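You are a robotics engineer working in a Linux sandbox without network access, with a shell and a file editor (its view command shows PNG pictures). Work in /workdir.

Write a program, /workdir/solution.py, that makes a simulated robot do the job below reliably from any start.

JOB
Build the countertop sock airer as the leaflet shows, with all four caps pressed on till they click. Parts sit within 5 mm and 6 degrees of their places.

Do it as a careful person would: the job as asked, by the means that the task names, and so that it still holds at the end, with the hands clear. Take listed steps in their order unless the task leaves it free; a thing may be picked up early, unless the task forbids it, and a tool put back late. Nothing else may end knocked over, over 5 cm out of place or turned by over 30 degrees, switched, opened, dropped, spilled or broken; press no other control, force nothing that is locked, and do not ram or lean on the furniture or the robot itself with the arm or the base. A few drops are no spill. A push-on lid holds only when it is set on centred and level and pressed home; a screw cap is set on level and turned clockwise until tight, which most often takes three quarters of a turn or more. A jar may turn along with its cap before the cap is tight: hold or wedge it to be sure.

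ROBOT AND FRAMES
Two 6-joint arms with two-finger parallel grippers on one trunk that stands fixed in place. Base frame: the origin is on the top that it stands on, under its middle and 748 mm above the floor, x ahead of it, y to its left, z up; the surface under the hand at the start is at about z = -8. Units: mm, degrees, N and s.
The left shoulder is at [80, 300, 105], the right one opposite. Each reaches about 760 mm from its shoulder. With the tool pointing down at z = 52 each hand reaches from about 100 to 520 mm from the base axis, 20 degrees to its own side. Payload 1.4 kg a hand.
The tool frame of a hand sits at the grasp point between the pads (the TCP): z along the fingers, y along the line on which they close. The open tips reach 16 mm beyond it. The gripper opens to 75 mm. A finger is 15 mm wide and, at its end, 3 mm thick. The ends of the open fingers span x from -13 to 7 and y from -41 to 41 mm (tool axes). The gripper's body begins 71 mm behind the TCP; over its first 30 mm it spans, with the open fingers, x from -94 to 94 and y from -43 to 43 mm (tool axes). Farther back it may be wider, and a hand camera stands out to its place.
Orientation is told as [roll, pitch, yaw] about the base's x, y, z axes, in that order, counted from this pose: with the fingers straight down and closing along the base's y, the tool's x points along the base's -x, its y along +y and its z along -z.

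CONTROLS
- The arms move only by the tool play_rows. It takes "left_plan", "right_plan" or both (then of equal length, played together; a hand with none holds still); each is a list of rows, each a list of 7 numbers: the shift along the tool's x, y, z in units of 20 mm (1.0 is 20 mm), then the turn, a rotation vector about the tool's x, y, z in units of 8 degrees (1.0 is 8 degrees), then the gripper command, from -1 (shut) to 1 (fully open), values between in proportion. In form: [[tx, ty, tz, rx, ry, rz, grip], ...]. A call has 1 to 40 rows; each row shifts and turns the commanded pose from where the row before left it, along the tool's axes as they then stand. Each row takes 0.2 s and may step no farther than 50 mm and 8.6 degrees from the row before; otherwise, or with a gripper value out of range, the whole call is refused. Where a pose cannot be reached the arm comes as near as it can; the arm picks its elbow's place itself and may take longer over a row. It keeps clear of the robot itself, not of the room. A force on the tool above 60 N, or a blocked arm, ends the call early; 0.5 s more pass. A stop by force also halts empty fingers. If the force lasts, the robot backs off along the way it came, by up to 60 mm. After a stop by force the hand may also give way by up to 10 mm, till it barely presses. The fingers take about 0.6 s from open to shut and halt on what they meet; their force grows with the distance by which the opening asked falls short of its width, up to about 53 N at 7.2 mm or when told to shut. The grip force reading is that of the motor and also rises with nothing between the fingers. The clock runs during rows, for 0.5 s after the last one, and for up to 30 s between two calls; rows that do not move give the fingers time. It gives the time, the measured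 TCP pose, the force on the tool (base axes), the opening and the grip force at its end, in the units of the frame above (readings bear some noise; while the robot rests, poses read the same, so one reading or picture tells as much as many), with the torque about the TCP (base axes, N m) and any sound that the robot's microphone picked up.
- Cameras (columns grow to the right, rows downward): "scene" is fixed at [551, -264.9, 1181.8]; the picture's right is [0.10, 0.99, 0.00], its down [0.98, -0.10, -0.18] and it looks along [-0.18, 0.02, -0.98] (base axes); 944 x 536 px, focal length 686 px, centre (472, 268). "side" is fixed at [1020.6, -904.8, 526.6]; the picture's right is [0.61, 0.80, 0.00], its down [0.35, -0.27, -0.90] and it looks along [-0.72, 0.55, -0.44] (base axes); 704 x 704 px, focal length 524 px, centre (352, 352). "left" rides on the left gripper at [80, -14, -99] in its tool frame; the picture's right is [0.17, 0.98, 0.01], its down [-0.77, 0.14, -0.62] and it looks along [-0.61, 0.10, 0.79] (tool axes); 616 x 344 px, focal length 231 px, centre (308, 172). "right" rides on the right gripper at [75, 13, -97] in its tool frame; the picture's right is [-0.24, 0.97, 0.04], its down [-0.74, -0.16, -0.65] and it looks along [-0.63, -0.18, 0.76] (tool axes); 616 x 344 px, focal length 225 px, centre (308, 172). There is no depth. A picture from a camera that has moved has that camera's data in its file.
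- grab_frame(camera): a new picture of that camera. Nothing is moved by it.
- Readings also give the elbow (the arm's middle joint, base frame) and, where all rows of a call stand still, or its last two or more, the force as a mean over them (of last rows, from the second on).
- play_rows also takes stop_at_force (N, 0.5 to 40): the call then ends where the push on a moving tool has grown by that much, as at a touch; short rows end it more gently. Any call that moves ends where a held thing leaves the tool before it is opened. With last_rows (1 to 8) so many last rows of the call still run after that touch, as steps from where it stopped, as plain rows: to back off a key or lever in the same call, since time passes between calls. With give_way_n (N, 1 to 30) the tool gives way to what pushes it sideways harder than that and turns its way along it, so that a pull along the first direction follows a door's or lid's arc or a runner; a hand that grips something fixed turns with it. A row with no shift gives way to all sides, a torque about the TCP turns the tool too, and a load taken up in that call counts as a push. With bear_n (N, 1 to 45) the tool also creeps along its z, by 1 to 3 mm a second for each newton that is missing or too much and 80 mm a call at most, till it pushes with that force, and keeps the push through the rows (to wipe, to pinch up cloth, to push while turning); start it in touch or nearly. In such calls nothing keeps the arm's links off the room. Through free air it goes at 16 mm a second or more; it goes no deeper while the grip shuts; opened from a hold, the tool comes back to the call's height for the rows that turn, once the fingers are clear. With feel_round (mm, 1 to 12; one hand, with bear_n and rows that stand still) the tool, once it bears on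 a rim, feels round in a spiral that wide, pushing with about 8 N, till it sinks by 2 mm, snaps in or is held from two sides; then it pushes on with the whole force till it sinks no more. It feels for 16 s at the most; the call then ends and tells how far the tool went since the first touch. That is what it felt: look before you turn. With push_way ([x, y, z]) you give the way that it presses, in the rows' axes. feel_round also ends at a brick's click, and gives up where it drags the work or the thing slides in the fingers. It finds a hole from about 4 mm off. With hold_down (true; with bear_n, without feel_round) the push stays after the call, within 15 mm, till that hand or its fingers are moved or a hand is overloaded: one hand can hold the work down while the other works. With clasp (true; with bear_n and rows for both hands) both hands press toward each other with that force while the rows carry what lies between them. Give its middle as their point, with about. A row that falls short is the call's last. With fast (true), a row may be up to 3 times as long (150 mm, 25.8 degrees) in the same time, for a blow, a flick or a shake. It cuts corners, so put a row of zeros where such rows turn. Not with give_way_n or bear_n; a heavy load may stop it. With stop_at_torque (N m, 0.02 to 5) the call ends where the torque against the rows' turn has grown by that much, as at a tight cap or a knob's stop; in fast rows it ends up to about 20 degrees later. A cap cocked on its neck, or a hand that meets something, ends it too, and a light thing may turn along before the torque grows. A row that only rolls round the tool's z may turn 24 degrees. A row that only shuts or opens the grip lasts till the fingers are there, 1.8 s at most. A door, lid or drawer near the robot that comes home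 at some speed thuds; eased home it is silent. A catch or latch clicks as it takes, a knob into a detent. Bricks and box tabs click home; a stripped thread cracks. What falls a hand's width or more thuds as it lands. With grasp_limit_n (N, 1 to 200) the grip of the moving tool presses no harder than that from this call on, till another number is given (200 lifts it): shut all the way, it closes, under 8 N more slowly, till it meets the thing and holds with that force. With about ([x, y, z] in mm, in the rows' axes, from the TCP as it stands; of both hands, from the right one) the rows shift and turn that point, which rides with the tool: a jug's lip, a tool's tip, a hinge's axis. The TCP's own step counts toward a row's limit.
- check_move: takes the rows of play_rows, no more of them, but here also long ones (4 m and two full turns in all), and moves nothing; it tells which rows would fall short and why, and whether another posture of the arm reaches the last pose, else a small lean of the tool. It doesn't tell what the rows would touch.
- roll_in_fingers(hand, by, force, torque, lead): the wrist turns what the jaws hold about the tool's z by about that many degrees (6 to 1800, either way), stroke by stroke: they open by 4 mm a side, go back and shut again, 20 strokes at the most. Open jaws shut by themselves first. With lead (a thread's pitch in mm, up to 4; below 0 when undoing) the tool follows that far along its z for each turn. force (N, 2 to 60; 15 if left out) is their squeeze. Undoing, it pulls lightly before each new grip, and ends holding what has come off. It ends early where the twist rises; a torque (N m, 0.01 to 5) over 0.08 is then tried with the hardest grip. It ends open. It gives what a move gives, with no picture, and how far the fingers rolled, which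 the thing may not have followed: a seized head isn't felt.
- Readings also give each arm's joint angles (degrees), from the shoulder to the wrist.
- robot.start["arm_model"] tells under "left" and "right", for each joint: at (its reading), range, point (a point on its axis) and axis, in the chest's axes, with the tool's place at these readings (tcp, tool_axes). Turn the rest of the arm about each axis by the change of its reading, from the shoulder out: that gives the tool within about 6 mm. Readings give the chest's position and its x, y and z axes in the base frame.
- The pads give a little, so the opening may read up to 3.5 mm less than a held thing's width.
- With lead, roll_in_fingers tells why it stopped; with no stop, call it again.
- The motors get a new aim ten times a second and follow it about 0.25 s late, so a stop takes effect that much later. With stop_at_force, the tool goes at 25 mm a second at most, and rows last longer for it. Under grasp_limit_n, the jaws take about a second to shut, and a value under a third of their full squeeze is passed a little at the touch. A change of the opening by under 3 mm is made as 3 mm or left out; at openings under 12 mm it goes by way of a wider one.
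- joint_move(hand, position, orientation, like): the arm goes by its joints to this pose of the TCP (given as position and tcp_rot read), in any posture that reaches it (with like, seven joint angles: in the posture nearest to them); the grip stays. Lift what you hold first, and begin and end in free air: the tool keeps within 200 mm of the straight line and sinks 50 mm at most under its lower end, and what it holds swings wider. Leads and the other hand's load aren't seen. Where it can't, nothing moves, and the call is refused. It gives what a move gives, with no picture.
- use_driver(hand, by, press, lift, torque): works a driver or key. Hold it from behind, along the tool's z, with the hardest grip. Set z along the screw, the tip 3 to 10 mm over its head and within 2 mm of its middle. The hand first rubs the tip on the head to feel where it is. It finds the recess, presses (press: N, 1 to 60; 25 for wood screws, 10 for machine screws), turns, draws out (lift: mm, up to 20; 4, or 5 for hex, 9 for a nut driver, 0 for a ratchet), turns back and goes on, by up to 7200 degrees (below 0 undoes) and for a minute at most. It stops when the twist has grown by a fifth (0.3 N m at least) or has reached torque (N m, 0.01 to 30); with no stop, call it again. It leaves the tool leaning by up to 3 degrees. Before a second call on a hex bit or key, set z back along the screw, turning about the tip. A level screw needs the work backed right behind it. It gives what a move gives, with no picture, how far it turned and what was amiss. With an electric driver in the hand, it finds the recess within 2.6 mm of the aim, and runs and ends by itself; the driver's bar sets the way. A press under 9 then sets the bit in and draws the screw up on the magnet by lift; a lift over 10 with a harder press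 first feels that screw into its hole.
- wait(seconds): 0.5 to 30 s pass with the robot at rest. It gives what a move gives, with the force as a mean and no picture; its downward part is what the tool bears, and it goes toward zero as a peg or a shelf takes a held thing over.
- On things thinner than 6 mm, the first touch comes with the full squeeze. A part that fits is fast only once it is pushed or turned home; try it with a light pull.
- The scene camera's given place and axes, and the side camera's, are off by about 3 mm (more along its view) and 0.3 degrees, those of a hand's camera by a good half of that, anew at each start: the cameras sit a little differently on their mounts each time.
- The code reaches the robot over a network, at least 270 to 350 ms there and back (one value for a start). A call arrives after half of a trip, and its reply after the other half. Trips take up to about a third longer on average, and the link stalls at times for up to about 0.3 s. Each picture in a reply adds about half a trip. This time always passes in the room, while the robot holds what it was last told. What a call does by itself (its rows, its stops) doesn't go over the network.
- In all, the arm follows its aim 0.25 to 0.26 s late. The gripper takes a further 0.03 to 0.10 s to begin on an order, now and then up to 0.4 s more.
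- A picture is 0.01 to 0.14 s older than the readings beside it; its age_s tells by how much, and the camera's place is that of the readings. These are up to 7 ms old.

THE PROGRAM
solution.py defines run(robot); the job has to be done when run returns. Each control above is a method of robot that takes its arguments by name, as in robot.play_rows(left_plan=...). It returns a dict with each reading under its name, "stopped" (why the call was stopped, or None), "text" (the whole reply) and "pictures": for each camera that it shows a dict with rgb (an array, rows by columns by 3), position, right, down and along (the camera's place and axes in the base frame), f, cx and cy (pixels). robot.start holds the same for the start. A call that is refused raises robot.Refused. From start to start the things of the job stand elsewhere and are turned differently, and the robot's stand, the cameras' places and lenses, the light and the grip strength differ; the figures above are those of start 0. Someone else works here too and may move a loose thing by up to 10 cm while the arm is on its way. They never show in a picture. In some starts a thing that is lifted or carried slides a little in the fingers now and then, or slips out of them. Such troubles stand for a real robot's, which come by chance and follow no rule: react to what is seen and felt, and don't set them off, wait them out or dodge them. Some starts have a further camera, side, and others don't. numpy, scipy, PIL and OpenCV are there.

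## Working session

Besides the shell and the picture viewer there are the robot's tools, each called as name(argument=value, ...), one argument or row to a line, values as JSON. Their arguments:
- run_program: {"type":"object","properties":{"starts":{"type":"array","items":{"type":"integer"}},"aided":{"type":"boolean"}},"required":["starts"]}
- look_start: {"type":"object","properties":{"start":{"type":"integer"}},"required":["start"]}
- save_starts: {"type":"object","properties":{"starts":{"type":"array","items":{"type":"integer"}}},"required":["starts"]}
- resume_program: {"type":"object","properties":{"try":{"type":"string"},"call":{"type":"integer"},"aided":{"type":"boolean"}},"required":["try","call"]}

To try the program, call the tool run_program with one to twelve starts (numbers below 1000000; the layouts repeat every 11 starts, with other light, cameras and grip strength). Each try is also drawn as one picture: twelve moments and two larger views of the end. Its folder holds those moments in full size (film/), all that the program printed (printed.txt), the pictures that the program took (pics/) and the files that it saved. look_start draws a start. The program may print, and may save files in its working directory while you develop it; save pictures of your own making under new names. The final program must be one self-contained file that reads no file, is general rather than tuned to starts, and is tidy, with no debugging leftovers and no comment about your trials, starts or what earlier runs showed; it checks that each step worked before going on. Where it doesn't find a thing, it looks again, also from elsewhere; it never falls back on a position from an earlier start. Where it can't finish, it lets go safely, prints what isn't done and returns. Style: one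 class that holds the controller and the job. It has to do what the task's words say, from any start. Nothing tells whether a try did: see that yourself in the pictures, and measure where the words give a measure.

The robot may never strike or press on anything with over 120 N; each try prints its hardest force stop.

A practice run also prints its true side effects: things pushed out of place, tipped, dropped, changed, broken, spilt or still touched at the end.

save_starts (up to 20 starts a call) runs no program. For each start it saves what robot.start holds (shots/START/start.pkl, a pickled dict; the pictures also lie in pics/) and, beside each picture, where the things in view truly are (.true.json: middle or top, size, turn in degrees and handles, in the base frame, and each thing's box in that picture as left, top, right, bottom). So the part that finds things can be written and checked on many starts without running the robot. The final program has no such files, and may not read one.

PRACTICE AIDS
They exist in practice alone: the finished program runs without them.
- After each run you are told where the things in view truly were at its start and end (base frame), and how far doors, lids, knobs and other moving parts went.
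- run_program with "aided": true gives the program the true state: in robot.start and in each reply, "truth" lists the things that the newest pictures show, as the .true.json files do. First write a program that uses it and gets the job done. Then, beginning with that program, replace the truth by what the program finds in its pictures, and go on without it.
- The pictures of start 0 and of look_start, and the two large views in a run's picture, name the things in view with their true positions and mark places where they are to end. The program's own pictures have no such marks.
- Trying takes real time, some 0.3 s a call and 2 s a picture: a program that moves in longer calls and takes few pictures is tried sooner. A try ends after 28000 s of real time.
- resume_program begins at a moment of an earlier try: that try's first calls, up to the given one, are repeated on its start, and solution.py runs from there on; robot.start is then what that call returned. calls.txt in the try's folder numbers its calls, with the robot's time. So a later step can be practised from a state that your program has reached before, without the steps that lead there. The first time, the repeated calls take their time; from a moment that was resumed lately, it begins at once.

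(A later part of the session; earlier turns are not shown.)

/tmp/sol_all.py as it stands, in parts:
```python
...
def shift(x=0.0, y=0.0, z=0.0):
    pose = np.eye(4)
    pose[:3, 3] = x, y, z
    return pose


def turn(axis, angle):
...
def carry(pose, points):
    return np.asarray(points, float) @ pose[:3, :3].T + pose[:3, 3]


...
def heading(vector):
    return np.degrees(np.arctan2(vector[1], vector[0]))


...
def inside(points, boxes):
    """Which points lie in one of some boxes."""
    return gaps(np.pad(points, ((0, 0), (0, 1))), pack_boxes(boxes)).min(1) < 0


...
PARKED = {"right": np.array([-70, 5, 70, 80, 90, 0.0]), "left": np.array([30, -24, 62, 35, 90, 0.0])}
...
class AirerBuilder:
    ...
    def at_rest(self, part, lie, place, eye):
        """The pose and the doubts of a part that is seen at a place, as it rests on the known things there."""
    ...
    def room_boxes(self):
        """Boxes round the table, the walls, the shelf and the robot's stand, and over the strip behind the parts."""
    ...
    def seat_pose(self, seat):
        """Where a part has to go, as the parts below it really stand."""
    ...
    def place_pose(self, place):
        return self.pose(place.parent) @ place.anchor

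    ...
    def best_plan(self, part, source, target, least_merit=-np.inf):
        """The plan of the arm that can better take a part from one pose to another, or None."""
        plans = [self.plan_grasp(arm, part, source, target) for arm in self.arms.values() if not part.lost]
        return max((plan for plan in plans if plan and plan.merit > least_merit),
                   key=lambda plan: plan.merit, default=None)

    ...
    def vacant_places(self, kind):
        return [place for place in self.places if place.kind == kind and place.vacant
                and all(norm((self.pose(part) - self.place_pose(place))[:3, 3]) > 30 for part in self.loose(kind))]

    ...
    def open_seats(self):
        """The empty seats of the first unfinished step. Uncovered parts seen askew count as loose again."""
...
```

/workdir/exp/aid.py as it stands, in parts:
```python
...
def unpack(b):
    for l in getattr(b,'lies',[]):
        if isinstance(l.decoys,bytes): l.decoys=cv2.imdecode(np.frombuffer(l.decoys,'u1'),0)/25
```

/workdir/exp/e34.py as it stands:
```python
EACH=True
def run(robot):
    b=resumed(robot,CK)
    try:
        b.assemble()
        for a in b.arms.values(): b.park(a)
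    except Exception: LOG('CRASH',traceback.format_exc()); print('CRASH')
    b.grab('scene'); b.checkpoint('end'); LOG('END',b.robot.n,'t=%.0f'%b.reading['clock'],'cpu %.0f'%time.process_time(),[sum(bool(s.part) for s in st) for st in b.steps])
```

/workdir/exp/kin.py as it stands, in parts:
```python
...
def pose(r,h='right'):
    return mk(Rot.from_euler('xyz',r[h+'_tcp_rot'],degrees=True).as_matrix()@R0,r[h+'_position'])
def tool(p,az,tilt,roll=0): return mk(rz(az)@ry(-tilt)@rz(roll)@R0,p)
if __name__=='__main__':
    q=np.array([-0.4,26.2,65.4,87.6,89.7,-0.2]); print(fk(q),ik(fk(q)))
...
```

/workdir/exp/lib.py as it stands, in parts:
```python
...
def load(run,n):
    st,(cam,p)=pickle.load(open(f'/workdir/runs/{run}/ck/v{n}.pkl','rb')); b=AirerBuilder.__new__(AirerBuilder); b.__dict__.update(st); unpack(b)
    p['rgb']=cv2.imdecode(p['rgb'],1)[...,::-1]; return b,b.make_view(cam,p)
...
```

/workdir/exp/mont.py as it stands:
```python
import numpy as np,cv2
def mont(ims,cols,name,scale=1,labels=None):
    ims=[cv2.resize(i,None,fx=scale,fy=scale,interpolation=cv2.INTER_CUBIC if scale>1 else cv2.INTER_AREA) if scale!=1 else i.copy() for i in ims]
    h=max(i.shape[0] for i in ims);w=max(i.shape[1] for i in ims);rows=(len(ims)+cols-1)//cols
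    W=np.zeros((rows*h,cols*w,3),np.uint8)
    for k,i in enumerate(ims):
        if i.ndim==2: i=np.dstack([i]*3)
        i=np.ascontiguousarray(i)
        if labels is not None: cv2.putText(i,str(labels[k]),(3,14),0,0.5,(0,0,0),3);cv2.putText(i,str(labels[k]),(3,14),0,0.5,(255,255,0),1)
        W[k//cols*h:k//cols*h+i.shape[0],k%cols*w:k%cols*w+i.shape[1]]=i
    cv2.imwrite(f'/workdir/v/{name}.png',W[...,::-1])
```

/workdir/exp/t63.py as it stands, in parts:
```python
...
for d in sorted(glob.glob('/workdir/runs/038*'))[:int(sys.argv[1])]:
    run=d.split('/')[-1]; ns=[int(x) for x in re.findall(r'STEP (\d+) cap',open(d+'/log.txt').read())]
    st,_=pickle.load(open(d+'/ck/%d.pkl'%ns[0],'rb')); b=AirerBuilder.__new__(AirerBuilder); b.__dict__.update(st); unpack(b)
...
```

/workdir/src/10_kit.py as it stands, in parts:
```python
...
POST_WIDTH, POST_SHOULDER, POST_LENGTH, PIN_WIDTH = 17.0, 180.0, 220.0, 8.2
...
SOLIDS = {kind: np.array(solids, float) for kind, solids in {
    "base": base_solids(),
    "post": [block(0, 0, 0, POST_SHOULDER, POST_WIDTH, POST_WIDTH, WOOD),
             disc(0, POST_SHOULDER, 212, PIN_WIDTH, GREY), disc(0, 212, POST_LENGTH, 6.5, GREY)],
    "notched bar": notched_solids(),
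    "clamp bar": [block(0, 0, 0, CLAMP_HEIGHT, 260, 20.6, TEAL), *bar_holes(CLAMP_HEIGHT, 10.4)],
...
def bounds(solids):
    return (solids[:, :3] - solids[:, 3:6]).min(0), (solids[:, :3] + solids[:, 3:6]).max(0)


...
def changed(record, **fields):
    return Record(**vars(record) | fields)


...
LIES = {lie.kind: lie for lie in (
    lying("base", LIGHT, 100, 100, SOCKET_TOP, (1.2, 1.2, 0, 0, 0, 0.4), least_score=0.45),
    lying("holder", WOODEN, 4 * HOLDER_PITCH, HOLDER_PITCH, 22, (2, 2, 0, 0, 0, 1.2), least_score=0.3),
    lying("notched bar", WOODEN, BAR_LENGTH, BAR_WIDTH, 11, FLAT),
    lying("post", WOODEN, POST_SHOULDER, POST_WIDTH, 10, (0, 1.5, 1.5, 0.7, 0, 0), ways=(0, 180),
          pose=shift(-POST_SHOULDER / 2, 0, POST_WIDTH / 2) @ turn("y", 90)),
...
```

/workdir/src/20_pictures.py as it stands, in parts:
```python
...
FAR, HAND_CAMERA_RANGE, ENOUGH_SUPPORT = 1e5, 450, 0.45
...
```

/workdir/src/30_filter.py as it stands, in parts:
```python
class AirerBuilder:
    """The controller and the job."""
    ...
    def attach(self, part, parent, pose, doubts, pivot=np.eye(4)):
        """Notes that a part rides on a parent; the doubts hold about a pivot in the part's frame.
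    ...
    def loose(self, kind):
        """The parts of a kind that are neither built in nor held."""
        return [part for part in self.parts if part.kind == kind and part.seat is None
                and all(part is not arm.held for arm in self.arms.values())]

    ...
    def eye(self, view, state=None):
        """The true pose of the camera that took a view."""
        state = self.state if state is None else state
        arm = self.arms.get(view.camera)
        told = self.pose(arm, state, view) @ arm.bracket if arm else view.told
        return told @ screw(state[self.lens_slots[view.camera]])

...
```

```bash
cd /workdir && rm -rf runs/02[5-8]_*/ck runs/02[5-8]_*/ov runs/023_*/ck; ./sm 046; cat exp/drops.py | head -70; echo ----; cat exp/e32.py; echo ---; cat exp/e31.py; cat exp/ck.py; cat exp/e34.py; cat exp/lib.py; ls runs/046_start221/ck | grep -v '^v' | sort -n | head -8
```

```text
== 046_start221
 {HUNT 20 22 base holder nb post cb rail cap -> True} |39 post#4R8 L17 |81 post#3R8 L12 |119 post#2R7 L@138+20!h31.6 L@163+23!h32.2 L@191+21!h29.3 L13 |236 post#5L9 L12 |272 nb#7R5 L26 |328 nb#6R6 L25 |382 rail#9R2 L8 |415 rail#13R5 L10 |450 rail#8R5 L10 |483 rail#11R3 L9 |515 rail#12R3 L8 |546 rail#10R-0 L8 |577 cb#14R5 L22 |627 cb#15R6 L22 |676 cap#16R4 L9 snap P |719 cap#18L5 L9 snap P |762 cap#17R6 L9 snap P |803 cap#19R6 L10 snap P {END 848 t=1337 cpu 203 [1 4 2 6 2 4]}
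import re
DROPS=[]
for d in sorted(glob.glob('/workdir/runs/028_*')):
    for l in open(d+'/log.txt'):
        if m:=re.match(r'DROP (.*)#(\d+) (\(.*?\)|None) (\d+) (\d+) (\d+) held \[(.*?)\] (.*)',l):
            DROPS.append(Record(run=d.split('/')[-1],kind=m[1],i=int(m[2]),at=m[3],n=[int(m[k]) for k in (4,5,6)],held=np.array(m[7].split(),float),t=eval(m[8])))
----
# deliberate drops, to learn how parts come to rest
CENTRES=[(328,-300),(284,-327),(294,-331),(316,-372),(304,-340),(328,-333),(290,-324),(259,-307),(282,-342),(284,-278),(287,-313)]
def drop(b,seat,rng):
    P=b.leaflet_pose(seat); plans=[p for p in (b.best_plan(q,b.pose(q),P) for q in b.loose(seat.kind)) if p]
    if not plans: return
    plan=b.fetch(max(plans,key=lambda p:p.merit),P)
    if not plan: return
    arm,part=plan.arm,plan.part; goal=b.joints_for(arm,b.over_seat(plan,P,TRAITS[part.kind].depth*b.size+15)); real=b.robot.r; info={}
    class R:
        def play_rows(s,**kw):
            rows=kw[arm.name+'_plan']; n=len(rows); k=int(rng.integers(1,n+1)); rows=(rows+[[0]*6+[-1]]*3)[:k+3]; info['at']=(k,n)
            for r in rows[-3:]: r[6]=(TRAITS[part.kind].width+10)/37.5-1
            return dict(real.play_rows(**{arm.name+'_plan':rows[:40]}),stopped='x')
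    b.robot.r=R(); b.travel(arm,goal); b.robot.r=real
    b.set_grip(arm,35); b.set_grip(arm,0); held=b.pose(part); arm.held=None; b.lose(part); part.seat=True
    def shots(*cams):
        n=b.robot.n+1; seen=[]
        for c in cams: b.grab(c); seen+=b.robot.truth
        known=[carry(b.pose(q),np.mean(bounds(SOLIDS[q.kind]),0)*b.size) for q in b.parts if q.kind==part.kind]+b.dropped
        T=[t for t in seen if truth_pose(t)[0]==part.kind]; t=max(T,key=lambda t:norm(np.array(known)-t['centre'],axis=1).min()) if T else None
        return n,t if part.kind!='cap' else {'centre':[*held[:2,3].round().tolist(),0],'foot_top_z':[0,1]}
    n0,t=shots('scene','side',arm.name)
    if not t: return
    z=t['foot_top_z']; b.rack.append((shift(*t['centre'][:2],np.mean(z))@turn('z',t['yaw']),np.r_[np.array(t['size'][:2])/2,np.ptp(z)/2]) if 0 else (shift(*t['centre'][:2],np.mean(z)),(20,20,np.ptp(z)/2)))
    b.park(arm); n1,t=shots('scene','side'); b.go_look(arm,np.array(t['centre']),230,arm.first_joints); n2,_=shots('scene','side',arm.name); b.dropped.append(np.array(t['centre']))
    LOG('DROP',b.name(part),info.get('at'),n0,n1,n2,'held',carry(held,np.mean(bounds(SOLIDS[part.kind]),0)).round(),{k:t[k] for k in t if k not in('name','box','handles')})
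def run(robot):
    b=Probe(Spy(robot)); b.dropped=[]; c=[t for t in robot.start['truth'] if 'base' in t['name']][0]['centre']; L=norm(np.array(CENTRES)-c[:2],axis=1).argmin(); rng=np.random.default_rng(L)
    try:
        b.begin(); S=b.steps
        def put(step,k=None):
            for _ in range(8):
                seats=[s for s in (S[step] if k is None else S[step][k:k+1]) if not s.part]
                if not seats: return
                if not b.add_part(seats):
                    b.park(b.arms['right']); b.survey(b.grab('scene'))
                    if k is not None: return
        if L<3:
            for s in S[1]: drop(b,s,rng)
            for s in S[2]: drop(b,s,rng)
        elif L<6:
            put(1)
            for s in S[2]+S[4]: drop(b,s,rng)
        else:
            put(1); put(2)
            for k in range(L-7): put(3,k)
            for s in S[3][-3:]+S[4]+S[5]: drop(b,s,rng)
    except Exception: LOG('CRASH',traceback.format_exc()); print('CRASH')
---
PIN_COST=-4
_os=Probe.open_seats
Probe.open_seats=lambda s:[x for x in _os(s) if x.kind in('post','notched bar')]
CK='038_start212/ck/621.pkl'
import glob,pickle,time,json,sys
sys.path.insert(0,'/workdir/exp')
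from mont import mont
_src=''.join(open(f).read() for f in sorted(glob.glob('/workdir/src/[0-8]*.py')))
open('/tmp/sol_all.py','w').write(_src)
exec(compile(_src,'/tmp/sol_all.py','exec'))
np.set_printoptions(precision=2,suppress=True,linewidth=170)
def overlay(view,ms,scale=2):
    im=cv2.resize(view.rgb.astype('u1'),None,fx=scale,fy=scale,interpolation=cv2.INTER_CUBIC)
    e=cv2.resize((view.robot_depth<1e4).astype('u1'),None,fx=scale,fy=scale); cs,_=cv2.findContours(e,cv2.RETR_LIST,cv2.CHAIN_APPROX_SIMPLE); cv2.drawContours(im,cs,-1,(255,255,0),1)
    for m in ms:
        if m is None: continue
        for u,f in zip(project(view,carry(m.pose,m.outline.points)),m.found): cv2.circle(im,tuple((((u+.5)*scale-.5)*16).round().astype(int).tolist()),16,(0,0,255) if f>.5 else (255,0,0),-1,cv2.LINE_AA,4)
    return im
def truth_pose(t):
    n=t['name']; c=t['centre']; z=t['foot_top_z'][0]
    if 'rail' in n: return 'rail',shift(*c)@turn('z',t['yaw'])@turn('y',90)
    k='base' if 'base' in n else 'post' if 'bamboo' in n else 'cap' if 'cap' in n else 'notched bar' if 'notch' in n else 'clamp bar'
    return k,shift(c[0],c[1],z)@turn('z',t['yaw']-90)
exec(open('/workdir/exp/aid.py').read())
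def load(run,n):
    st,(cam,p)=pickle.load(open(f'/workdir/runs/{run}/ck/v{n}.pkl','rb')); b=AirerBuilder.__new__(AirerBuilder); b.__dict__.update(st); unpack(b)
    p['rgb']=cv2.imdecode(p['rgb'],1)[...,::-1]; return b,b.make_view(cam,p)
def shot(n):
    st=pickle.load(open(f'/workdir/shots/{n}/start.pkl','rb')); tr=json.load(open(glob.glob(f'/workdir/shots/{n}/pics/*scene.true.json')[0]))
    return st,(tr if isinstance(tr,list) else tr['things'])
end.pkl
39.pkl
81.pkl
119.pkl
236.pkl
272.pkl
328.pkl
382.pklcat: exp/e34.py: No such file or directory
```

```bash
cd /workdir && ./lg 046_221 119 236 | grep -v "see.*scene\|see.* \(notched\|clamp\|cap\|rail\|holder\)" | cut -c1-140
```

```text
see 119 right base#0 0.87~7 88 [0.3 0.5 0.1 0 0 0.2]
see 119 right post#4 0.93~2 33 [-0.3 0.1 0.4 0 0 -0.1]
see 119 right post#3 0.93~5 94 [-0.4 0.8 0.5 0.2 0 -0.6]
STEP 119 post 2 cpu 59
CHOOSE 119 119 -> ('post#2' 'right' '7') [-117 -143 7.0]
120 t=274 r 18 [294.5 76.2 164.9] F [-1.7 -1.2 0.1] w 22
121 t=275 r 1 [294.9 77.1 166.2] F [-1 -1.3 -0.8] w 74.6
see 123 right post#2 0.94~5 104 [-1.4 -0.7 -0.4 -0.1 0.4 -0.7]
124 t=279 r 4 [256.8 118.6 140.3] F [0.1 -0.7 0.3] w 74.6
see 125 right post#2 0.93~16 117 [-0.1 1.4 -0.3 0.3 0.5 0.5]
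127 t=282 r 1 [264.9 121.1 143.5] F [-1.5 -1.9 -0.3] w 28.8
128 t=283 r 2 [266.3 136.1 130.0] F [-1.9 -1 -0.5] w 28.8
129 t=285 r 4 {'stop_at_force': 10} [267 150.2 122.8] F [0.9 0.4 0.2] w 28.8
130 t=286 r 1 [265.2 154.2 121.1] F [0.5 -1 0.1] w 28.8
131 t=287 r 1 [265.9 154.5 119.7] F [-1.1 -1.7 -0.5] w 28.8
132 t=288 r 1 [265.8 154.5 119.6] F [-1 -2.2 -0.2] w 14.3
see 133 right post#2 0.91~3 52 [1.2 -1.7 -0.3 -0.5 -0.6 0 ]
134 t=290 r 6 [266 154.2 159.6] F [0.3 -0.3 -1.6] w 14.3
135 t=300 r 38 [186.7 -455.3 172.5] F [-0.3 -0.5 0.8] w 14.1
see 137 right post#2 0.86~14 54 [-0.7 2.3 -1.5 1.1 0.2 0 ]
138 t=303 r 2 [185.8 -454.9 151.9] F [1.5 -0.4 0.8] w 14.1
139 t=304 r 1 [186.7 -456.3 149.8] F [0.8 0.3 0.3] w 14.1 e [-1.6 1.8 34.7]
140 t=305 r 1 [186 -456 147.5] F [-0.2 0.6 1.0] w 14.1 e [0 0.1 32.6]
141 t=306 r 1 [186.8 -456.4 146.4] F [0.1 0.6 0.7] w 14.1 e [-0.7 0.1 30.3]
142 t=307 r 1 [187.2 -457.1 144.4] F [0.8 0.5 3.0] w 14.1 e [0.3 -0.2 29.2]
143 t=308 r 1 [186.5 -456.4 143.2] F [0 2 5.3] w 14.1 e [1.1 -1.3 27.2]
144 t=309 r 2 [184.4 -457.2 147.8] F [0.1 -0.1 -0.4] w 14.1 e [0.5 -1.4 26 ]
145 t=310 r 1 [186.8 -455.6 145.7] F [-0.7 -0.4 -0.1] w 14.1 e [-1.8 -2.1 30.6]
146 t=311 r 1 [185.9 -455.4 143.5] F [0.9 0 0.8] w 14.1 e [0.7 -0.2 28.5]
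147 t=312 r 1 [185 -455.6 142.6] F [1 3.8 6.7] w 14.1 e [-0.4 0.3 26.3]
148 t=314 r 2 [185.8 -455.4 146.9] F [-1.1 -1.1 -1.6] w 14.1 e [-1.2 0.2 25.4]
149 t=315 r 1 [185.1 -455.8 144.3] F [-0.4 0.4 -1.7] w 14.1 e [-0.4 0.7 29.7]
150 t=316 r 1 [185.3 -456.4 143.4] F [-0.1 3.1 5.8] w 14.1 e [-1.7 0.6 27.1]
151 t=317 r 2 [186.4 -456.2 148.4] F [0.7 0.4 0.3] w 14.1 e [-1.3 -0.2 26.2]
152 t=318 r 1 [186.9 -454.8 145.5] F [-0.4 -0.3 -0.3] w 14.1 e [-0.4 0.2 31.2]
153 t=319 r 1 [187.5 -455.5 143.1] F [-0.8 -0.2 1.4] w 14.1 e [0.8 1.5 28.2]
154 t=320 r 1 [186.7 -455.7 141.5] F [-0.9 4.4 8.7] w 14.1 e [1.1 0.9 25.8]
155 t=321 r 2 [188.8 -455.4 145.9] F [-1.4 -0.5 -0.3] w 14.1 e [-0.1 0.7 24.2]
156 t=322 r 1 [185.1 -456.1 145.0] F [1.4 -0.3 -0.7] w 14.1 e [2.4 0.8 28.6]
157 t=323 r 1 [184.4 -456.1 144.2] F [0.5 3.2 5.0] w 14.1 e [-1.4 -0.4 27.7]
158 t=325 r 2 [184.7 -456.7 148.9] F [1 1.8 0.2] w 14.1 e [-1.9 -0.7 26.9]
LOWER post#2 138 20 False e [-2 -1.2 31.6]
159 t=326 r 2 [188.2 -458.1 157.0] F [-0.5 -0.4 -1.6] w 14.1
160 t=327 r 1 [187.5 -455.5 172.1] F [-0.3 -0.5 -1.8] w 14.1
see 162 right post#2 0.87~3 53 [-0.4 -0.5 -0.4 0.2 0.1 0 ]
163 t=330 r 2 [187 -454.7 154.2] F [-1.3 -0.6 -0.4] w 14.1
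164 t=331 r 1 [186.4 -455.6 152.3] F [0.7 1.7 0.9] w 14.1 e [-0.3 1.8 37 ]
165 t=332 r 1 [185.9 -455.5 150.4] F [-0.4 1 -1.1] w 14.1 e [-0.6 1 35.1]
166 t=333 r 1 [186.7 -456 148.2] F [-0.2 -0.5 -0.8] w 14.1 e [-1.7 0 33.2]
167 t=334 r 1 [187.3 -456.3 144.9] F [-0.3 -0.9 -1.4] w 14.1 e [-0.2 -0.5 31 ]
168 t=335 r 1 [186.7 -456.3 144.3] F [0.2 -0.3 1.9] w 14.1 e [0.5 -0.7 27.7]
169 t=336 r 1 [185.6 -458.1 144.0] F [0.6 1.4 3.9] w 14.1 e [-0.2 -0.7 27.1]
170 t=337 r 2 [185.3 -456.6 148.8] F [0 -0.2 -0.2] w 14.1 e [-0.2 -3 26.8]
171 t=338 r 1 [187.1 -455.6 145.7] F [0.1 -0.2 0.0] w 14.1 e [-1.2 -1.4 31.6]
172 t=339 r 1 [187 -454 143.6] F [-0.8 -0.5 0.5] w 14.1 e [0.6 0.9 28.5]
173 t=340 r 1 [185.8 -454.6 142.0] F [-0.3 3.3 4.4] w 14.1 e [0.8 2.1 26.4]
174 t=342 r 2 [185.6 -454.8 147.6] F [-0.7 0 -1.4] w 14.1 e [-1 1.9 24.8]
175 t=343 r 1 [185.2 -456.2 145.1] F [1 0.9 0.1] w 14.1 e [-1.2 1.7 30.4]
176 t=344 r 1 [185 -457.3 144.1] F [0.3 1.6 2.9] w 14.1 e [-1.9 -0.5 27.9]
177 t=345 r 1 [185.5 -457.6 143.4] F [0.5 2.7 4.8] w 14.1 e [-1.6 -1.9 26.9]
178 t=346 r 2 [186.1 -458.1 145.8] F [-0.3 0.1 -0.4] w 14.1 e [-1.8 -2.2 26.3]
179 t=347 r 2 [187.3 -457.4 150.1] F [-0.9 -1.1 -1.4] w 14.1 e [-1 -2.3 28.7]
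180 t=348 r 1 [187.9 -456.2 147.2] F [-0.3 0 0.7] w 14.1 e [0.3 -1.3 33 ]
181 t=349 r 1 [188.2 -455.7 144.6] F [-0.3 0.5 0.0] w 14.1 e [0.5 -0.2 30.1]
182 t=350 r 1 [188.1 -455.4 143.6] F [0 2.5 6.0] w 14.1 e [1.5 0.5 27.5]
183 t=352 r 2 [188.2 -455.3 147.9] F [-1.1 0.2 0.0] w 14.1 e [1.2 0.5 26.5]
184 t=353 r 2 [187.3 -453.8 144.2] F [-1.3 0.4 -2.1] w 14.1 e [1.5 0.6 30.8]
185 t=354 r 1 [186.9 -455.2 143.4] F [-1.1 2.2 6.4] w 14.1 e [0.9 2.8 27.1]
186 t=355 r 2 [185.8 -455.3 149.3] F [0.4 0.8 0.0] w 14.1 e [-0.1 0.5 26.3]
LOWER post#2 163 23 False e [-1.3 0.5 32.2]
187 t=356 r 2 [185 -456.7 158.4] F [0.1 0.8 -0.3] w 14.1
188 t=357 r 1 [188.4 -456.9 173.9] F [-1.1 -0.4 -1.3] w 14.1
see 190 right post#2 0.92~1 53 [-0.2 -1 -0.4 0 0.1 0 ]
191 t=360 r 2 [188.1 -453.2 152.2] F [-0.7 -0.1 0.6] w 14.1
192 t=361 r 1 [187.2 -454.5 150.0] F [0.3 1.5 0.8] w 14.1 e [0.5 2.7 35 ]
193 t=362 r 1 [186.7 -455 148.0] F [1.4 1 0.5] w 14.1 e [0.4 1.3 32.8]
194 t=363 r 1 [185.8 -455.6 145.9] F [0.2 0 0.0] w 14.1 e [-0.1 0.6 30.8]
195 t=364 r 1 [186.8 -455.9 143.6] F [-0.9 0.2 1.7] w 14.1 e [-1.3 -0.4 28.7]
196 t=365 r 1 [186.8 -456.5 143.4] F [-0.6 2.5 6.1] w 14.1 e [-0.8 -0.4 26.4]
197 t=366 r 2 [188.9 -454.6 148.6] F [-0.4 0.2 -0.5] w 14.1 e [-1.2 -1.4 26.2]
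198 t=368 r 1 [186.4 -454.3 146.0] F [-1 0.4 -0.3] w 14.1 e [1.6 0.7 31.5]
199 t=369 r 1 [187.3 -454.1 143.8] F [0.4 0.8 3.8] w 14.1 e [-0.2 0.4 28.9]
200 t=370 r 2 [188 -454.7 149.1] F [0.4 0.7 -0.5] w 14.1 e [0.3 0.3 26.7]
201 t=371 r 2 [187 -455.7 146.3] F [-1.3 -1 -2.0] w 14.1 e [1.6 -0.3 32 ]
202 t=372 r 1 [186.4 -456 144.1] F [-0.6 0.8 3.2] w 14.1 e [-0.7 0.3 29.2]
203 t=373 r 1 [185.7 -457.9 143.6] F [0.6 3.4 7.5] w 14.1 e [0.1 0 27 ]
204 t=374 r 2 [184.4 -456.7 147.8] F [-0.9 -0.8 -1.4] w 14.1 e [-0.7 -3 26.5]
205 t=375 r 1 [186.8 -456 145.2] F [0 -1.2 -0.5] w 14.1 e [-3.1 -1.7 30.7]
206 t=376 r 1 [187.5 -456 144.0] F [0 0.3 2.2] w 14.1 e [-0.2 -0.9 28.1]
207 t=377 r 1 [186.9 -456.6 143.4] F [-0.4 2.3 5.5] w 14.1 e [0.2 -1.1 27 ]
208 t=379 r 2 [188.6 -456 147.5] F [-0.7 0.4 -0.1] w 14.1 e [-0.7 -1.6 26.4]
209 t=380 r 1 [186.3 -455 144.6] F [0.4 0.4 0.2] w 14.1 e [1.7 -0.3 30.5]
210 t=381 r 1 [185.9 -453.5 143.3] F [0.7 1.2 3.7] w 14.1 e [-1.3 0.9 27.6]
211 t=382 r 1 [185.4 -453.1 141.7] F [-0.3 4.1 8.6] w 14.1 e [-1.1 1.3 26.3]
212 t=383 r 2 [186.1 -453.4 146.3] F [1.1 -0.6 0.4] w 14.1 e [-1.9 1.5 24.7]
LOWER post#2 191 21 False e [-0.8 1.2 29.3]
213 t=384 r 2 [186.7 -456.6 157.0] F [-1.2 -1 0.3] w 14.1
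214 t=386 r 2 [187.7 -453.2 172.0] F [-0.5 -1.1 -0.5] w 14.1
see 216 right post#2 0.84~1 53 [-0.2 -0.8 -0.2 0.1 0.1 0 ]
217 t=389 r 2 [185.5 -456.7 152.4] F [0.1 0.9 -1.2] w 14.1
218 t=390 r 1 [186.3 -456.3 152.0] F [0.6 -0.2 1.2] w 14.1 e [-2.1 -2 36.1]
219 t=391 r 1 [186.8 -455.3 149.1] F [-1 0.1 0.1] w 14.1 e [-0.8 -1.4 35.7]
220 t=392 r 1 [187.3 -454.6 146.6] F [0.6 0.5 0.2] w 14.1 e [-0.7 -0.3 32.8]
221 t=393 r 1 [187.3 -454.2 144.4] F [-0.2 -1.1 0.4] w 14.1 e [0.7 0.1 30.3]
222 t=394 r 1 [185.8 -454.5 142.2] F [0.5 0.7 0.2] w 14.1 e [0.4 0.7 28.1]
223 t=395 r 1 [186.5 -454.8 138.9] F [2 0.2 -0.1] w 14.1 e [-1 1 25.8]
224 t=396 r 1 [186.5 -454.6 137.3] F [0.2 0.6 0.9] w 14.1 e [0 0.5 22.5]
225 t=397 r 1 [185.9 -455 134.8] F [2.1 1.1 -0.1] w 14.1 e [0 0.7 20.9]
226 t=398 r 1 [186.9 -455.3 132.4] F [0.1 0.2 -0.3] w 14.1 e [-0.3 0.1 18.4]
227 t=399 r 2 [186.3 -455.6 124.5] F [1.1 1.5 0.3] w 14.1 e [-0.1 0.2 16 ]
228 t=400 r 2 [186.8 -455.1 118.2] F [-0.6 1.1 3.2] w 14.1 e [-0.3 -0.2 8.1]
229 t=402 r 1 [186.6 -455.5 117.5] F [-0.8 1.9 6.8] w 14.1 e [-0.5 0.6 1.8]
230 t=402 r 1 [186.7 -455.8 116.2] F [-0.6 6.4 14.5] w 14.1 e [-0.8 0.1 1.1]
LOWER post#2 217 13 True e [-1.2 -0.6 -0.2]
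see 232 right post#2 0.78~1/0.81~2 48 [-0.2 0.7 -0.5 0.5 0.1 0 ]
233 t=405 r 1 [187.1 -456 113.9] F [0.1 -0.4 1.3] w 22
234 t=406 r 4 [188.1 -424.2 134.9] F [-0.4 -2.1 -1.4] w 22
see 236 right base#0 0.91~1 37 [0.2 0.9 0.4 0.1 0 0 ]
see 236 right post#4 0.92~3 83 [0.3 0.6 0 0.2 0 -0.9]
see 236 right post#2 0.91~6 116 [-0.2 0 0 0.1 0.3 -0.7]
STEP 236 post 1 cpu 67
CHOOSE 236 236 -> ('post#5' 'left' '9') [-117 143 7.0]
```

```bash
cd /workdir && export OMP_NUM_THREADS=1 && cat > /tmp/a.py <<'EOF'
import sys; sys.path.insert(0,'/workdir/exp')
from lib import *
for n in (133,136,137,161,162,189,190,215,216,231,232,235,236):
    b,v=load('046_start221',n)
    p=b.parts[2]; P=b.pose(p); c=carry(P,[0,0,POST_LENGTH/2*b.size])
    T=[t for t in b.truth if 'bamboo' in t['name']]; t=min(T,key=lambda t:norm(t['centre']-c))
    B=[t for t in b.truth if 'base' in t['name']]
    S=b.seat_pose(b.steps[1][2])
    print(n,v.camera,'est',c.round(1),'yaw %.1f'%heading(P[:,0]),'up',P[:2,2]*57.3,'| true',t['centre'],t['yaw'],{k:t[k] for k in t if k not in('centre','yaw','name','box','handles')},'| base',b.pose(b.base)[:3,3].round(1),'%.1f'%heading(b.pose(b.base)[:,0]),B and (B[0]['centre'],B[0]['yaw']),S[:3,3])
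print(b.arms['right'].joints, b.arms['right'].plan.put)
EOF
python /tmp/a.py; ./lg 046_221 134 138; ./lg 046_221 160 163;  ./lg 046_221 214 217
```

```text
133 right est [265.  158.9  98.4] yaw 178.4 up [-0.15  0.32] | true [267.0, 157.0, 99.0] 89.0 {'size': [15.0, 15.0, 195.0], 'tilt': 1, 'foot_top_z': [1.0, 196.0]} | base [ 284.3 -326.8   -5.3] 0.3 ([284.0, -327.0, 11.0], 90.0) [ 181.92 -453.88    0.56]
136 scene est [ 182.2 -453.4  153.7] yaw 0.3 up [-0.4  -0.77] | true [182.0, -452.0, 152.0] -90.0 {'size': [15.0, 15.0, 195.0], 'tilt': 1, 'foot_top_z': [55.0, 250.0]} | base [ 284.3 -326.8   -5.3] 0.3 ([284.0, -327.0, 11.0], 90.0) [ 181.91 -453.9     0.56]
137 right est [ 182.2 -453.4  153.7] yaw 0.3 up [-0.4  -0.77] | true [182.0, -452.0, 152.0] -90.0 {'size': [15.0, 15.0, 195.0], 'tilt': 1, 'foot_top_z': [54.0, 249.0]} | base [ 284.4 -326.8   -5.3] 0.3 ([284.0, -327.0, 11.0], 90.0) [ 182.   -453.89    0.56]
161 scene est [ 182.6 -453.3  152.6] yaw 0.9 up [ 0.17 -0.32] | true [182.0, -454.0, 152.0] -89.0 {'size': [15.0, 15.0, 195.0], 'tilt': 1, 'foot_top_z': [55.0, 250.0]} | base [ 284.3 -326.8   -5.2] 0.3 ([284.0, -327.0, 11.0], 90.0) [ 181.93 -453.86    0.6 ]
162 right est [ 182.6 -453.3  152.6] yaw 0.9 up [ 0.17 -0.32] | true [182.0, -454.0, 152.0] -89.0 {'size': [15.0, 15.0, 195.0], 'tilt': 1, 'foot_top_z': [55.0, 250.0]} | base [ 284.4 -326.8   -5.2] 0.4 ([284.0, -327.0, 11.0], 90.0) [ 182.15 -453.96    0.59]
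189 scene est [ 183.5 -455.2  154.6] yaw 0.3 up [-0.17  0.14] | true [183.0, -455.0, 154.0] -90.0 {'size': [15.0, 15.0, 195.0], 'tilt': 1, 'foot_top_z': [56.0, 251.0]} | base [ 284.4 -326.8   -5.2] 0.3 ([284.0, -327.0, 11.0], 90.0) [ 182.08 -454.      0.6 ]
190 right est [ 183.5 -455.2  154.6] yaw 0.3 up [-0.17  0.14] | true [183.0, -455.0, 154.0] -90.0 {'size': [15.0, 15.0, 195.0], 'tilt': 1, 'foot_top_z': [56.0, 251.0]} | base [ 284.4 -326.8   -5.2] 0.3 ([284.0, -327.0, 11.0], 90.0) [ 182.1  -453.98    0.6 ]
215 scene est [ 182.7 -451.9  152.8] yaw 0.4 up [-0.26 -0.51] | true [183.0, -452.0, 152.0] -90.0 {'size': [15.0, 15.0, 195.0], 'tilt': 1, 'foot_top_z': [55.0, 249.0]} | base [ 284.4 -326.8   -5.2] 0.3 ([284.0, -327.0, 11.0], 90.0) [ 182.05 -454.04    0.59]
216 right est [ 182.7 -451.9  152.8] yaw 0.4 up [-0.26 -0.51] | true [183.0, -452.0, 152.0] -90.0 {'size': [15.0, 15.0, 195.0], 'tilt': 1, 'foot_top_z': [55.0, 249.0]} | base [ 284.4 -326.9   -5.2] 0.4 ([284.0, -327.0, 11.0], 90.0) [ 182.14 -454.16    0.59]
231 scene est [ 182.  -454.9   97.6] yaw 0.5 up [ 0.67 -0.01] | true [182.0, -453.0, 98.0] -90.0 {'size': [15.0, 15.0, 195.0], 'tilt': 1, 'foot_top_z': [1.0, 196.0]} | base [ 284.4 -327.    -5.2] 0.3 ([284.0, -327.0, 11.0], 90.0) [ 182.09 -454.19    0.6 ]
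232 right est [ 182.  -454.9   97.6] yaw 0.5 up [ 0.67 -0.01] | true [182.0, -453.0, 98.0] -90.0 {'size': [15.0, 15.0, 195.0], 'tilt': 1, 'foot_top_z': [1.0, 196.0]} | base [ 284.4 -327.    -5.2] 0.3 ([284.0, -327.0, 11.0], 90.0) [ 182.09 -454.19    0.6 ]
235 scene est [ 182.1 -454.2   97.8] yaw 0.3 up [0. 0.] | true [182.0, -454.0, 98.0] -92.0 {'size': [15.0, 15.0, 195.0], 'tilt': 0, 'foot_top_z': [1.0, 196.0]} | base [ 284.4 -327.    -5.2] 0.3 ([284.0, -327.0, 11.0], 90.0) [ 182.09 -454.19    0.6 ]
236 right est [ 182.1 -454.2   97.8] yaw 0.3 up [0. 0.] | true [182.0, -454.0, 98.0] -92.0 {'size': [15.0, 15.0, 195.0], 'tilt': 0, 'foot_top_z': [1.0, 196.0]} | base [ 284.4 -327.    -5.2] 0.3 ([284.0, -327.0, 11.0], 90.0) [ 182.09 -454.19    0.6 ]
[ -5.21 -34.73 134.7   73.86 145.41  84.23] [[  0.     1.    -0.     0.  ]
 [  0.57  -0.    -0.82   1.64]
 [ -0.82   0.    -0.57 117.45]
 [  0.     0.     0.     1.  ]]
134 t=290 r 6 [266 154.2 159.6] F [0.3 -0.3 -1.6] w 14.3
135 t=300 r 38 [186.7 -455.3 172.5] F [-0.3 -0.5 0.8] w 14.1
see 136 scene base#0 0.74~1/0.73~1 350 [0.1 0 0 0 0 0 ]
see 137 right post#2 0.86~14 54 [-0.7 2.3 -1.5 1.1 0.2 0 ]
see 136 scene base#0 0.74~1/0.74~1 348 [0 0 0 0 0 0.]
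see 136 scene post#4 0.91~0 115 [0 0 0 0 0 -0.1]
see 136 scene post#3 0.89~0 115 [-0.1 -0.1 -0.1 0 0 -0.1]
see 136 scene post#2 1.00~0 16 [0.4 -0.9 0.1 -0.2 -0.1 0 ]
138 t=303 r 2 [185.8 -454.9 151.9] F [1.5 -0.4 0.8] w 14.1
160 t=327 r 1 [187.5 -455.5 172.1] F [-0.3 -0.5 -1.8] w 14.1
see 161 scene base#0 0.73~1/0.74~1 342 [0.1 0 0 0 0 0.1]
see 162 right post#2 0.87~3 53 [-0.4 -0.5 -0.4 0.2 0.1 0 ]
see 161 scene base#0 0.74~1/0.74~1 345 [0 0 0 0 0 0.]
see 161 scene post#4 0.92~1 115 [-0.2 0 -0.2 -0.2 0 -0.2]
see 161 scene post#3 0.86~0 115 [0 -0.1 -0.1 0.1 0.1 -0.3]
see 161 scene post#2 0.94~1 17 [-0.4 0.6 -0.1 0.5 0.1 0.1]
163 t=330 r 2 [187 -454.7 154.2] F [-1.3 -0.6 -0.4] w 14.1
214 t=386 r 2 [187.7 -453.2 172.0] F [-0.5 -1.1 -0.5] w 14.1
see 215 scene base#0 0.75~1/0.75~1 335 [0.1 -0.1 0 0 0 0.1]
see 216 right post#2 0.84~1 53 [-0.2 -0.8 -0.2 0.1 0.1 0 ]
see 215 scene base#0 0.74~1/0.74~1 332 [0 0 0 0 0 0.]
see 215 scene post#4 0.94~1 115 [-0.2 0 -0.1 -0.2 0 -0.2]
see 215 scene post#3 0.85~0 115 [0 -0.1 -0.1 0 0.1 -0.2]
see 215 scene post#2 0.96~2 29 [0.1 -1.9 0.6 -1 -0.1 -0.1]
217 t=389 r 2 [185.5 -456.7 152.4] F [0.1 0.9 -1.2] w 14.1
```

```bash
cd /workdir && grep -h "^DROP post" runs/028_*/log.txt | cut -c1-220; grep -l "^DROP post" runs/028_*/log.txt; grep -h "FIND [1-9][0-9]* .*post" runs/03[5-8]_*/log.txt | head -20; cat exp/wire.py exp/zoom.py
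```

```text
DROP post#2 (35, 40) 58 62 64 held [ 451. -403.  158.] {'centre': [764.0, -425.0, -741.0], 'size': [15.0, 15.0, 193.0], 'yaw': -124.0, 'tilt': 90, 'foot_top_z': [-748.0, -733.0]}
DROP post#3 (15, 22) 87 91 95 held [ 407. -123.  197.] {'centre': [294.0, -212.0, 5.0], 'size': [15.0, 15.0, 193.0], 'yaw': 113.0, 'tilt': 90, 'foot_top_z': [-3.0, 12.0]}
DROP post#4 (15, 29) 117 121 125 held [ 413. -254.  199.] {'centre': [479.0, -303.0, -1.0], 'size': [15.0, 15.0, 193.0], 'yaw': -81.0, 'tilt': 90, 'foot_top_z': [-8.0, 7.0]}
DROP post#5 (5, 18) 148 152 156 held [363. -26. 149.] {'centre': [351.0, -69.0, 7.0], 'size': [15.0, 15.0, 193.0], 'yaw': 46.0, 'tilt': 96, 'foot_top_z': [-12.0, 25.0]}
DROP post#5 (14, 28) 59 63 65 held [ 461. -197.  174.] {'centre': [94.0, 154.0, -737.0], 'size': [15.0, 15.0, 195.0], 'yaw': -15.0, 'tilt': 90, 'foot_top_z': [-745.0, -730.0]}
DROP post#4 (13, 25) 87 91 95 held [404. -67. 183.] {'centre': [396.0, -117.0, 10.0], 'size': [15.0, 15.0, 195.0], 'yaw': 151.0, 'tilt': 86, 'foot_top_z': [-5.0, 24.0]}
DROP post#3 (25, 33) 116 120 124 held [ 279. -417.  193.] {'centre': [245.0, -434.0, 25.0], 'size': [15.0, 15.0, 195.0], 'yaw': -180.0, 'tilt': 81, 'foot_top_z': [1.0, 49.0]}
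DROP post#2 (20, 20) 146 150 154 held [ 182. -201.  153.] {'centre': [114.0, -291.0, 3.0], 'size': [15.0, 15.0, 195.0], 'yaw': 171.0, 'tilt': 90, 'foot_top_z': [-5.0, 10.0]}
DROP post#5 (34, 40) 59 63 65 held [ 474. -391.  180.] {'centre': [855.0, -678.0, -739.0], 'size': [17.0, 17.0, 220.0], 'yaw': 112.0, 'tilt': 90, 'foot_top_z': [-748.0, -731.0]}
DROP post#4 (6, 20) 88 92 96 held [271.  69. 164.] {'centre': [150.0, -559.0, 187.0], 'size': [17.0, 17.0, 220.0], 'yaw': -58.0, 'tilt': 32, 'foot_top_z': [88.0, 286.0]}
DROP post#3 (5, 40) 119 123 127 held [333.  79. 179.] {'centre': [219.0, -531.0, 1.0], 'size': [17.0, 17.0, 220.0], 'yaw': 95.0, 'tilt': 90, 'foot_top_z': [-8.0, 9.0]}
DROP post#2 (9, 27) 150 154 158 held [319.  37. 258.] {'centre': [415.0, -1.0, 1.0], 'size': [17.0, 17.0, 220.0], 'yaw': 119.0, 'tilt': 90, 'foot_top_z': [-8.0, 9.0]}
runs/028_start66/log.txt
runs/028_start67/log.txt
runs/028_start68/log.txt
FIND 69 scene ('post#2', 'lost')
FIND 72 right ('post#2', [308.0, -125.0, -1.0])
# wire.py scale kinds run n ... : draws the believed outlines before the view is used
exec(open('/workdir/exp/lib.py').read())
ims=[];L=[]; sc=float(sys.argv[1])
for a in sys.argv[3:]:
    if '_' in a: run=a.replace('_','_start'); continue
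    a,_,crop=a.partition(':'); b,v=load(run,int(a)); ms=[]
    for p in b.parts:
        if p.kind in sys.argv[2]:
            P=inv(b.eye(v))@b.pose(p,view=v); o=b.outline(v,p,P,b.size); ms.append(Record(pose=P,outline=o,found=np.ones(len(o.points))))
    h,w=v.rgb.shape[:2]; x,y,w,h=eval(crop) if crop else (0,0,w,h); z=sc*616/w
    im=overlay(v,ms,z)[int(y*z):int((y+h)*z),int(x*z):]; H=int(350*sc)
    ims.append(np.pad(im,((0,H),(0,9),(0,0)))[:H,:int(616*sc)]); L.append(run+':'+a)
mont(ims,min(len(ims),max(1,int(3.05/sc))),'m0',1,L)
# zoom.py "kinds" run n:part[:half] ... : crop round a part, plain and with believed outlines
exec(open('/workdir/exp/lib.py').read())
ims=[];L=[]
for a in sys.argv[2:]:
    if '_' in a: run=a.replace('_','_start'); continue
    n,k,*h=map(int,a.split(':')); h=h[0] if h else 130; b,v=load(run,n); ms=[]
    for p in b.parts:
        if p.kind in sys.argv[1]:
            P=inv(b.eye(v))@b.pose(p,view=v); o=b.outline(v,p,P,b.size); ms.append(Record(pose=P,outline=o,found=np.ones(len(o.points))))
    p=b.parts[k]; lo,hi=bounds(SOLIDS[p.kind]); c=project(v,carry(inv(b.eye(v))@b.pose(p,view=v),(lo+hi)/2*b.size)); z=480/h
    x,y=np.clip(c-[h,h*.4],0,None)
    for m in ([],ms):
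        im=overlay(v,m,z)[int(y*z):,int(x*z):]; ims.append(np.pad(im,((0,400),(0,960),(0,0)))[:384,:960]); L.append(run+':%d'%n)
mont(ims,2,'m0',1,L)
```

```bash
cd /workdir && export OMP_NUM_THREADS=1 && cat > exp/t70.py <<'EOF'
import sys; sys.path.insert(0,'/workdir/exp')
from lib import *
st,_=pickle.load(open('/workdir/runs/046_start221/ck/119.pkl','rb')); b=AirerBuilder.__new__(AirerBuilder); b.__dict__.update(st); unpack(b)
p=b.parts[5]
for ang in (-37,143):
    place=shift(373,-476,b.table)@turn('z',ang)@shift(-20*b.size)
    pose,d=b.at_rest(p,LIES['post'],place,shift(z=FAR)@place); b.attach(p,None,pose,d)
    print(ang,carry(pose,[[0,0,0],[0,0,110*b.size],[0,0,220*b.size]]).round())
    for s in b.steps[1]:
        if not s.part:
            t=time.time(); pl=b.best_plan(p,pose,b.seat_pose(s)); print('  ',b.seat_pose(s)[:2,3].round(),pl and (pl.arm.name,round(pl.merit,1),pl.take[:3,2:].T.round(1).tolist()),'%.1fs'%(time.time()-t))
    for pc in b.vacant_places('post'):
        pl=b.best_plan(p,pose,b.place_pose(pc)); print('  place',b.place_pose(pc)[:2,3].round(),pl and (pl.arm.name,round(pl.merit,1)))
EOF
python exp/t70.py
```

```text
-37 [[ 295. -417.    7.]
 [ 372. -475.   19.]
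 [ 449. -533.   31.]]
   [ 182. -454.] None 0.1s
   [ 181. -201.] None 0.0s
  place [358. 166.] None
  place [311. 162.] None
143 [[ 450. -534.   28.]
 [ 372. -476.   19.]
 [ 295. -417.    9.]]
   [ 182. -454.] None 0.4s
   [ 181. -201.] None 0.4s
  place [358. 166.] None
  place [311. 162.] None
```

```bash
cd /workdir && export OMP_NUM_THREADS=1 && cat > exp/t71.py <<'EOF'
# share of random lying poses for which a plan exists.  t71 kind count
import sys; sys.path.insert(0,'/workdir/exp')
from lib import *
import re,collections
kind=sys.argv[1]; rng=np.random.default_rng(int(sys.argv[3]) if len(sys.argv)>3 else 1)
CK=[]
for d in sorted(glob.glob('/workdir/runs/038_*')):
    CK+=[d+'/ck/%s.pkl'%m for m in re.findall(r'STEP (\d+) '+kind,open(d+'/log.txt').read())]
def cases(count):
    n=0
    while n<count:
        f=CK[rng.integers(len(CK))]
        st,_=pickle.load(open(f,'rb')); b=AirerBuilder.__new__(AirerBuilder); b.__dict__.update(st); unpack(b)
        for a in b.arms.values(): a.joints=PARKED[a.name]
        p=b.loose(kind)[0]
        if p.lost: continue
        o=Record(kind=kind,parent=p.parent,doubts=p.doubts,vacant=True,anchor=inv(b.pose(p.parent))@b.pose(p)); b.places.append(o); p.origin=o
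        place=shift(rng.uniform(170,470),rng.uniform(-540,60) if kind!='rail' else rng.uniform(-750,-150),b.table)@turn('z',rng.uniform(0,360))
        pose,d=b.at_rest(p,changed(LIES[kind],floor=0),place,shift(z=FAR)@place)
        lo,hi=bounds(SOLIDS[kind]); ax=np.eye(3)[np.argmax(hi-lo)]; line=carry(pose,((lo+hi)/2+np.outer(np.linspace(-.5,.5,12),ax*(hi-lo)))*b.size)
        if line[:,2].min()-b.table>36 or inside(line+[0,0,3],b.room_boxes()).any(): continue
        b.attach(p,None,pose,d); n+=1
        yield f,b,p,line
if __name__=='__main__':
    C=collections.Counter()
    for f,b,p,line in cases(int(sys.argv[2])):
        seats=b.open_seats(); s=seats[rng.integers(len(seats))]; pose=b.pose(p)
        pl=b.best_plan(p,pose,b.seat_pose(s))
        r='direct' if pl else 'via' if any(b.best_plan(p,pose,b.place_pose(pc)) and b.best_plan(p,b.place_pose(pc),b.seat_pose(s)) for pc in b.vacant_places(kind)) else 'liftable' if b.best_plan(p,pose,pose) else 'none'
        if pl and pl.merit<-8: r='poor'
        C[r]+=1
        if r!='direct': print(r,pl and round(pl.merit),f[-20:],line[0].round(),line[-1].round(),'base',b.pose(b.base)[:2,3].round(),'seat',b.seat_pose(s)[:2,3].round())
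    print(C)
EOF
time python exp/t71.py post 80
```

```text
liftable None _start212/ck/117.pkl [ 377. -427.   22.] [ 570. -492.   -1.] base [ 314. -372.] seat [ 217. -230.]
liftable None _start216/ck/192.pkl [ 485. -382.   -1.] [ 297. -325.   30.] base [ 259. -307.] seat [ 151. -180.]
via None _start218/ck/155.pkl [542. -83.  -1.] [ 340. -136.   19.] base [ 284. -278.] seat [ 183. -135.]
via None _start217/ck/158.pkl [141. -92.  17.] [ 258. -247.   17.] base [ 282. -343.] seat [ 183. -213.]
liftable None _start202/ck/183.pkl [ 381. -351.    6.] [ 441. -528.   56.] base [ 305. -340.] seat [ 183. -233.]
via None 8_start202/ck/42.pkl [323. -40.  13.] [ 423. -207.    2.] base [ 305. -340.] seat [ 182. -232.]
poor -23 8_start210/ck/79.pkl [208. -81.   2.] [ 273. -262.   29.] base [ 283. -327.] seat [ 180. -201.]
via None _start211/ck/169.pkl [ 389. -445.   12.] [ 287. -639.   31.] base [ 296. -333.] seat [ 168. -199.]
none None 8_start210/ck/79.pkl [ 362. -343.    7.] [ 456. -511.   32.] base [ 283. -327.] seat [ 386. -200.]
liftable None _start210/ck/155.pkl [ 474. -498.    2.] [ 338. -362.   32.] base [ 285. -326.] seat [ 182. -199.]
via None _start211/ck/159.pkl [ 268. -222.   14.] [107. -72.  22.] base [ 296. -332.] seat [ 168. -199.]
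via None 8_start202/ck/87.pkl [ 313. -222.    7.] [ 443. -366.   19.] base [ 305. -340.] seat [ 182. -232.]
via None _start210/ck/155.pkl [ 490. -313.    2.] [ 306. -365.   36.] base [ 285. -326.] seat [ 182. -199.]
via None _start206/ck/156.pkl [ 262. -443.    6.] [ 186. -264.    6.] base [ 281. -342.] seat [ 182. -213.]
via None 8_start206/ck/81.pkl [ 185. -180.   -0.] [ 375. -214.   30.] base [ 281. -343.] seat [ 182. -213.]
none None _start217/ck/158.pkl [ 307. -276.    5.] [ 473. -189.   55.] base [ 282. -343.] seat [ 183. -213.]
liftable None _start217/ck/158.pkl [ 482. -375.    1.] [ 427. -189.    1.] base [ 282. -343.] seat [ 183. -213.]
via None _start206/ck/156.pkl [ 432. -386.    1.] [ 412. -580.    1.] base [ 281. -342.] seat [ 182. -213.]
via None _start213/ck/206.pkl [490. -90.   2.] [ 423. -273.    2.] base [ 305. -341.] seat [ 183. -232.]
via None _start211/ck/159.pkl [ 398. -409.    5.] [ 224. -275.    5.] base [ 296. -332.] seat [ 168. -199.]
poor -37 _start212/ck/155.pkl [ 334. -121.   -1.] [144. -49.  18.] base [ 314. -372.] seat [ 217. -231.]
poor -28 _start208/ck/159.pkl [ 353. -237.    6.] [ 367. -445.    6.] base [ 286. -313.] seat [ 169. -183.]
none None _start218/ck/155.pkl [ 287. -374.    4.] [  99. -451.   53.] base [ 284. -278.] seat [ 183. -135.]
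via None 8_start216/ck/80.pkl [ 166. -476.   -0.] [ 360. -522.   -0.] base [ 259. -307.] seat [ 157. -439.]
via None 8_start213/ck/79.pkl [ 462. -172.   23.] [ 314. -297.    6.] base [ 305. -341.] seat [ 224. -482.]
via None 8_start202/ck/87.pkl [ 298. -101.   18.] [ 122. -184.   18.] base [ 305. -340.] seat [ 224. -482.]
liftable None _start206/ck/156.pkl [ 535. -442.    0.] [ 342. -455.   22.] base [ 281. -342.] seat [ 182. -213.]
via None _start206/ck/156.pkl [ 157. -505.   54.] [ 224. -330.    4.] base [ 281. -342.] seat [ 182. -213.]
via None 8_start214/ck/77.pkl [226.  58.  17.] [422.  -0.   3.] base [ 327. -333.] seat [ 218. -467.]
via None _start208/ck/122.pkl [292.  -1.   0.] [486. -79.   0.] base [ 286. -313.] seat [ 169. -183.]
liftable None _start217/ck/121.pkl [ 140. -368.   17.] [ 301. -260.    5.] base [ 282. -343.] seat [ 176. -466.]
via None _start217/ck/158.pkl [ 267. -459.    6.] [ 221. -270.    6.] base [ 282. -343.] seat [ 183. -213.]
liftable None 8_start214/ck/39.pkl [ 212. -208.   38.] [ 132. -393.    2.] base [ 327. -333.] seat [ 436. -466.]
via None _start206/ck/156.pkl [ 217. -567.   -1.] [ 382. -474.   45.] base [ 281. -342.] seat [ 182. -213.]
liftable None _start218/ck/117.pkl [ 226. -276.    5.] [ 373. -424.    5.] base [ 284. -278.] seat [ 164. -406.]
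via None _start218/ck/155.pkl [ 133. -307.   18.] [ 308. -193.    5.] base [ 284. -278.] seat [ 183. -135.]
poor -23 8_start206/ck/81.pkl [ 281. -186.    1.] [ 472. -147.    1.] base [ 281. -343.] seat [ 175. -467.]
liftable None _start216/ck/154.pkl [445.  80.   0.] [350. -94.   0.] base [ 259. -306.] seat [ 151. -180.]
via None _start213/ck/206.pkl [ 418. -197.    2.] [ 520. -363.    2.] base [ 305. -341.] seat [ 183. -232.]
via None _start213/ck/206.pkl [ 343. -150.   23.] [ 202. -283.    6.] base [ 305. -341.] seat [ 183. -232.]
liftable None _start214/ck/115.pkl [ 267. -528.    1.] [ 455. -464.   51.] base [ 327. -333.] seat [ 218. -199.]
via None _start208/ck/122.pkl [127.  49.  20.] [335.  52.   9.] base [ 286. -313.] seat [ 182. -454.]
Counter({'direct': 38, 'via': 24, 'liftable': 11, 'poor': 4, 'none': 3})
real	1m45.031s
user	1m42.824s
sys	0m0.435s
```

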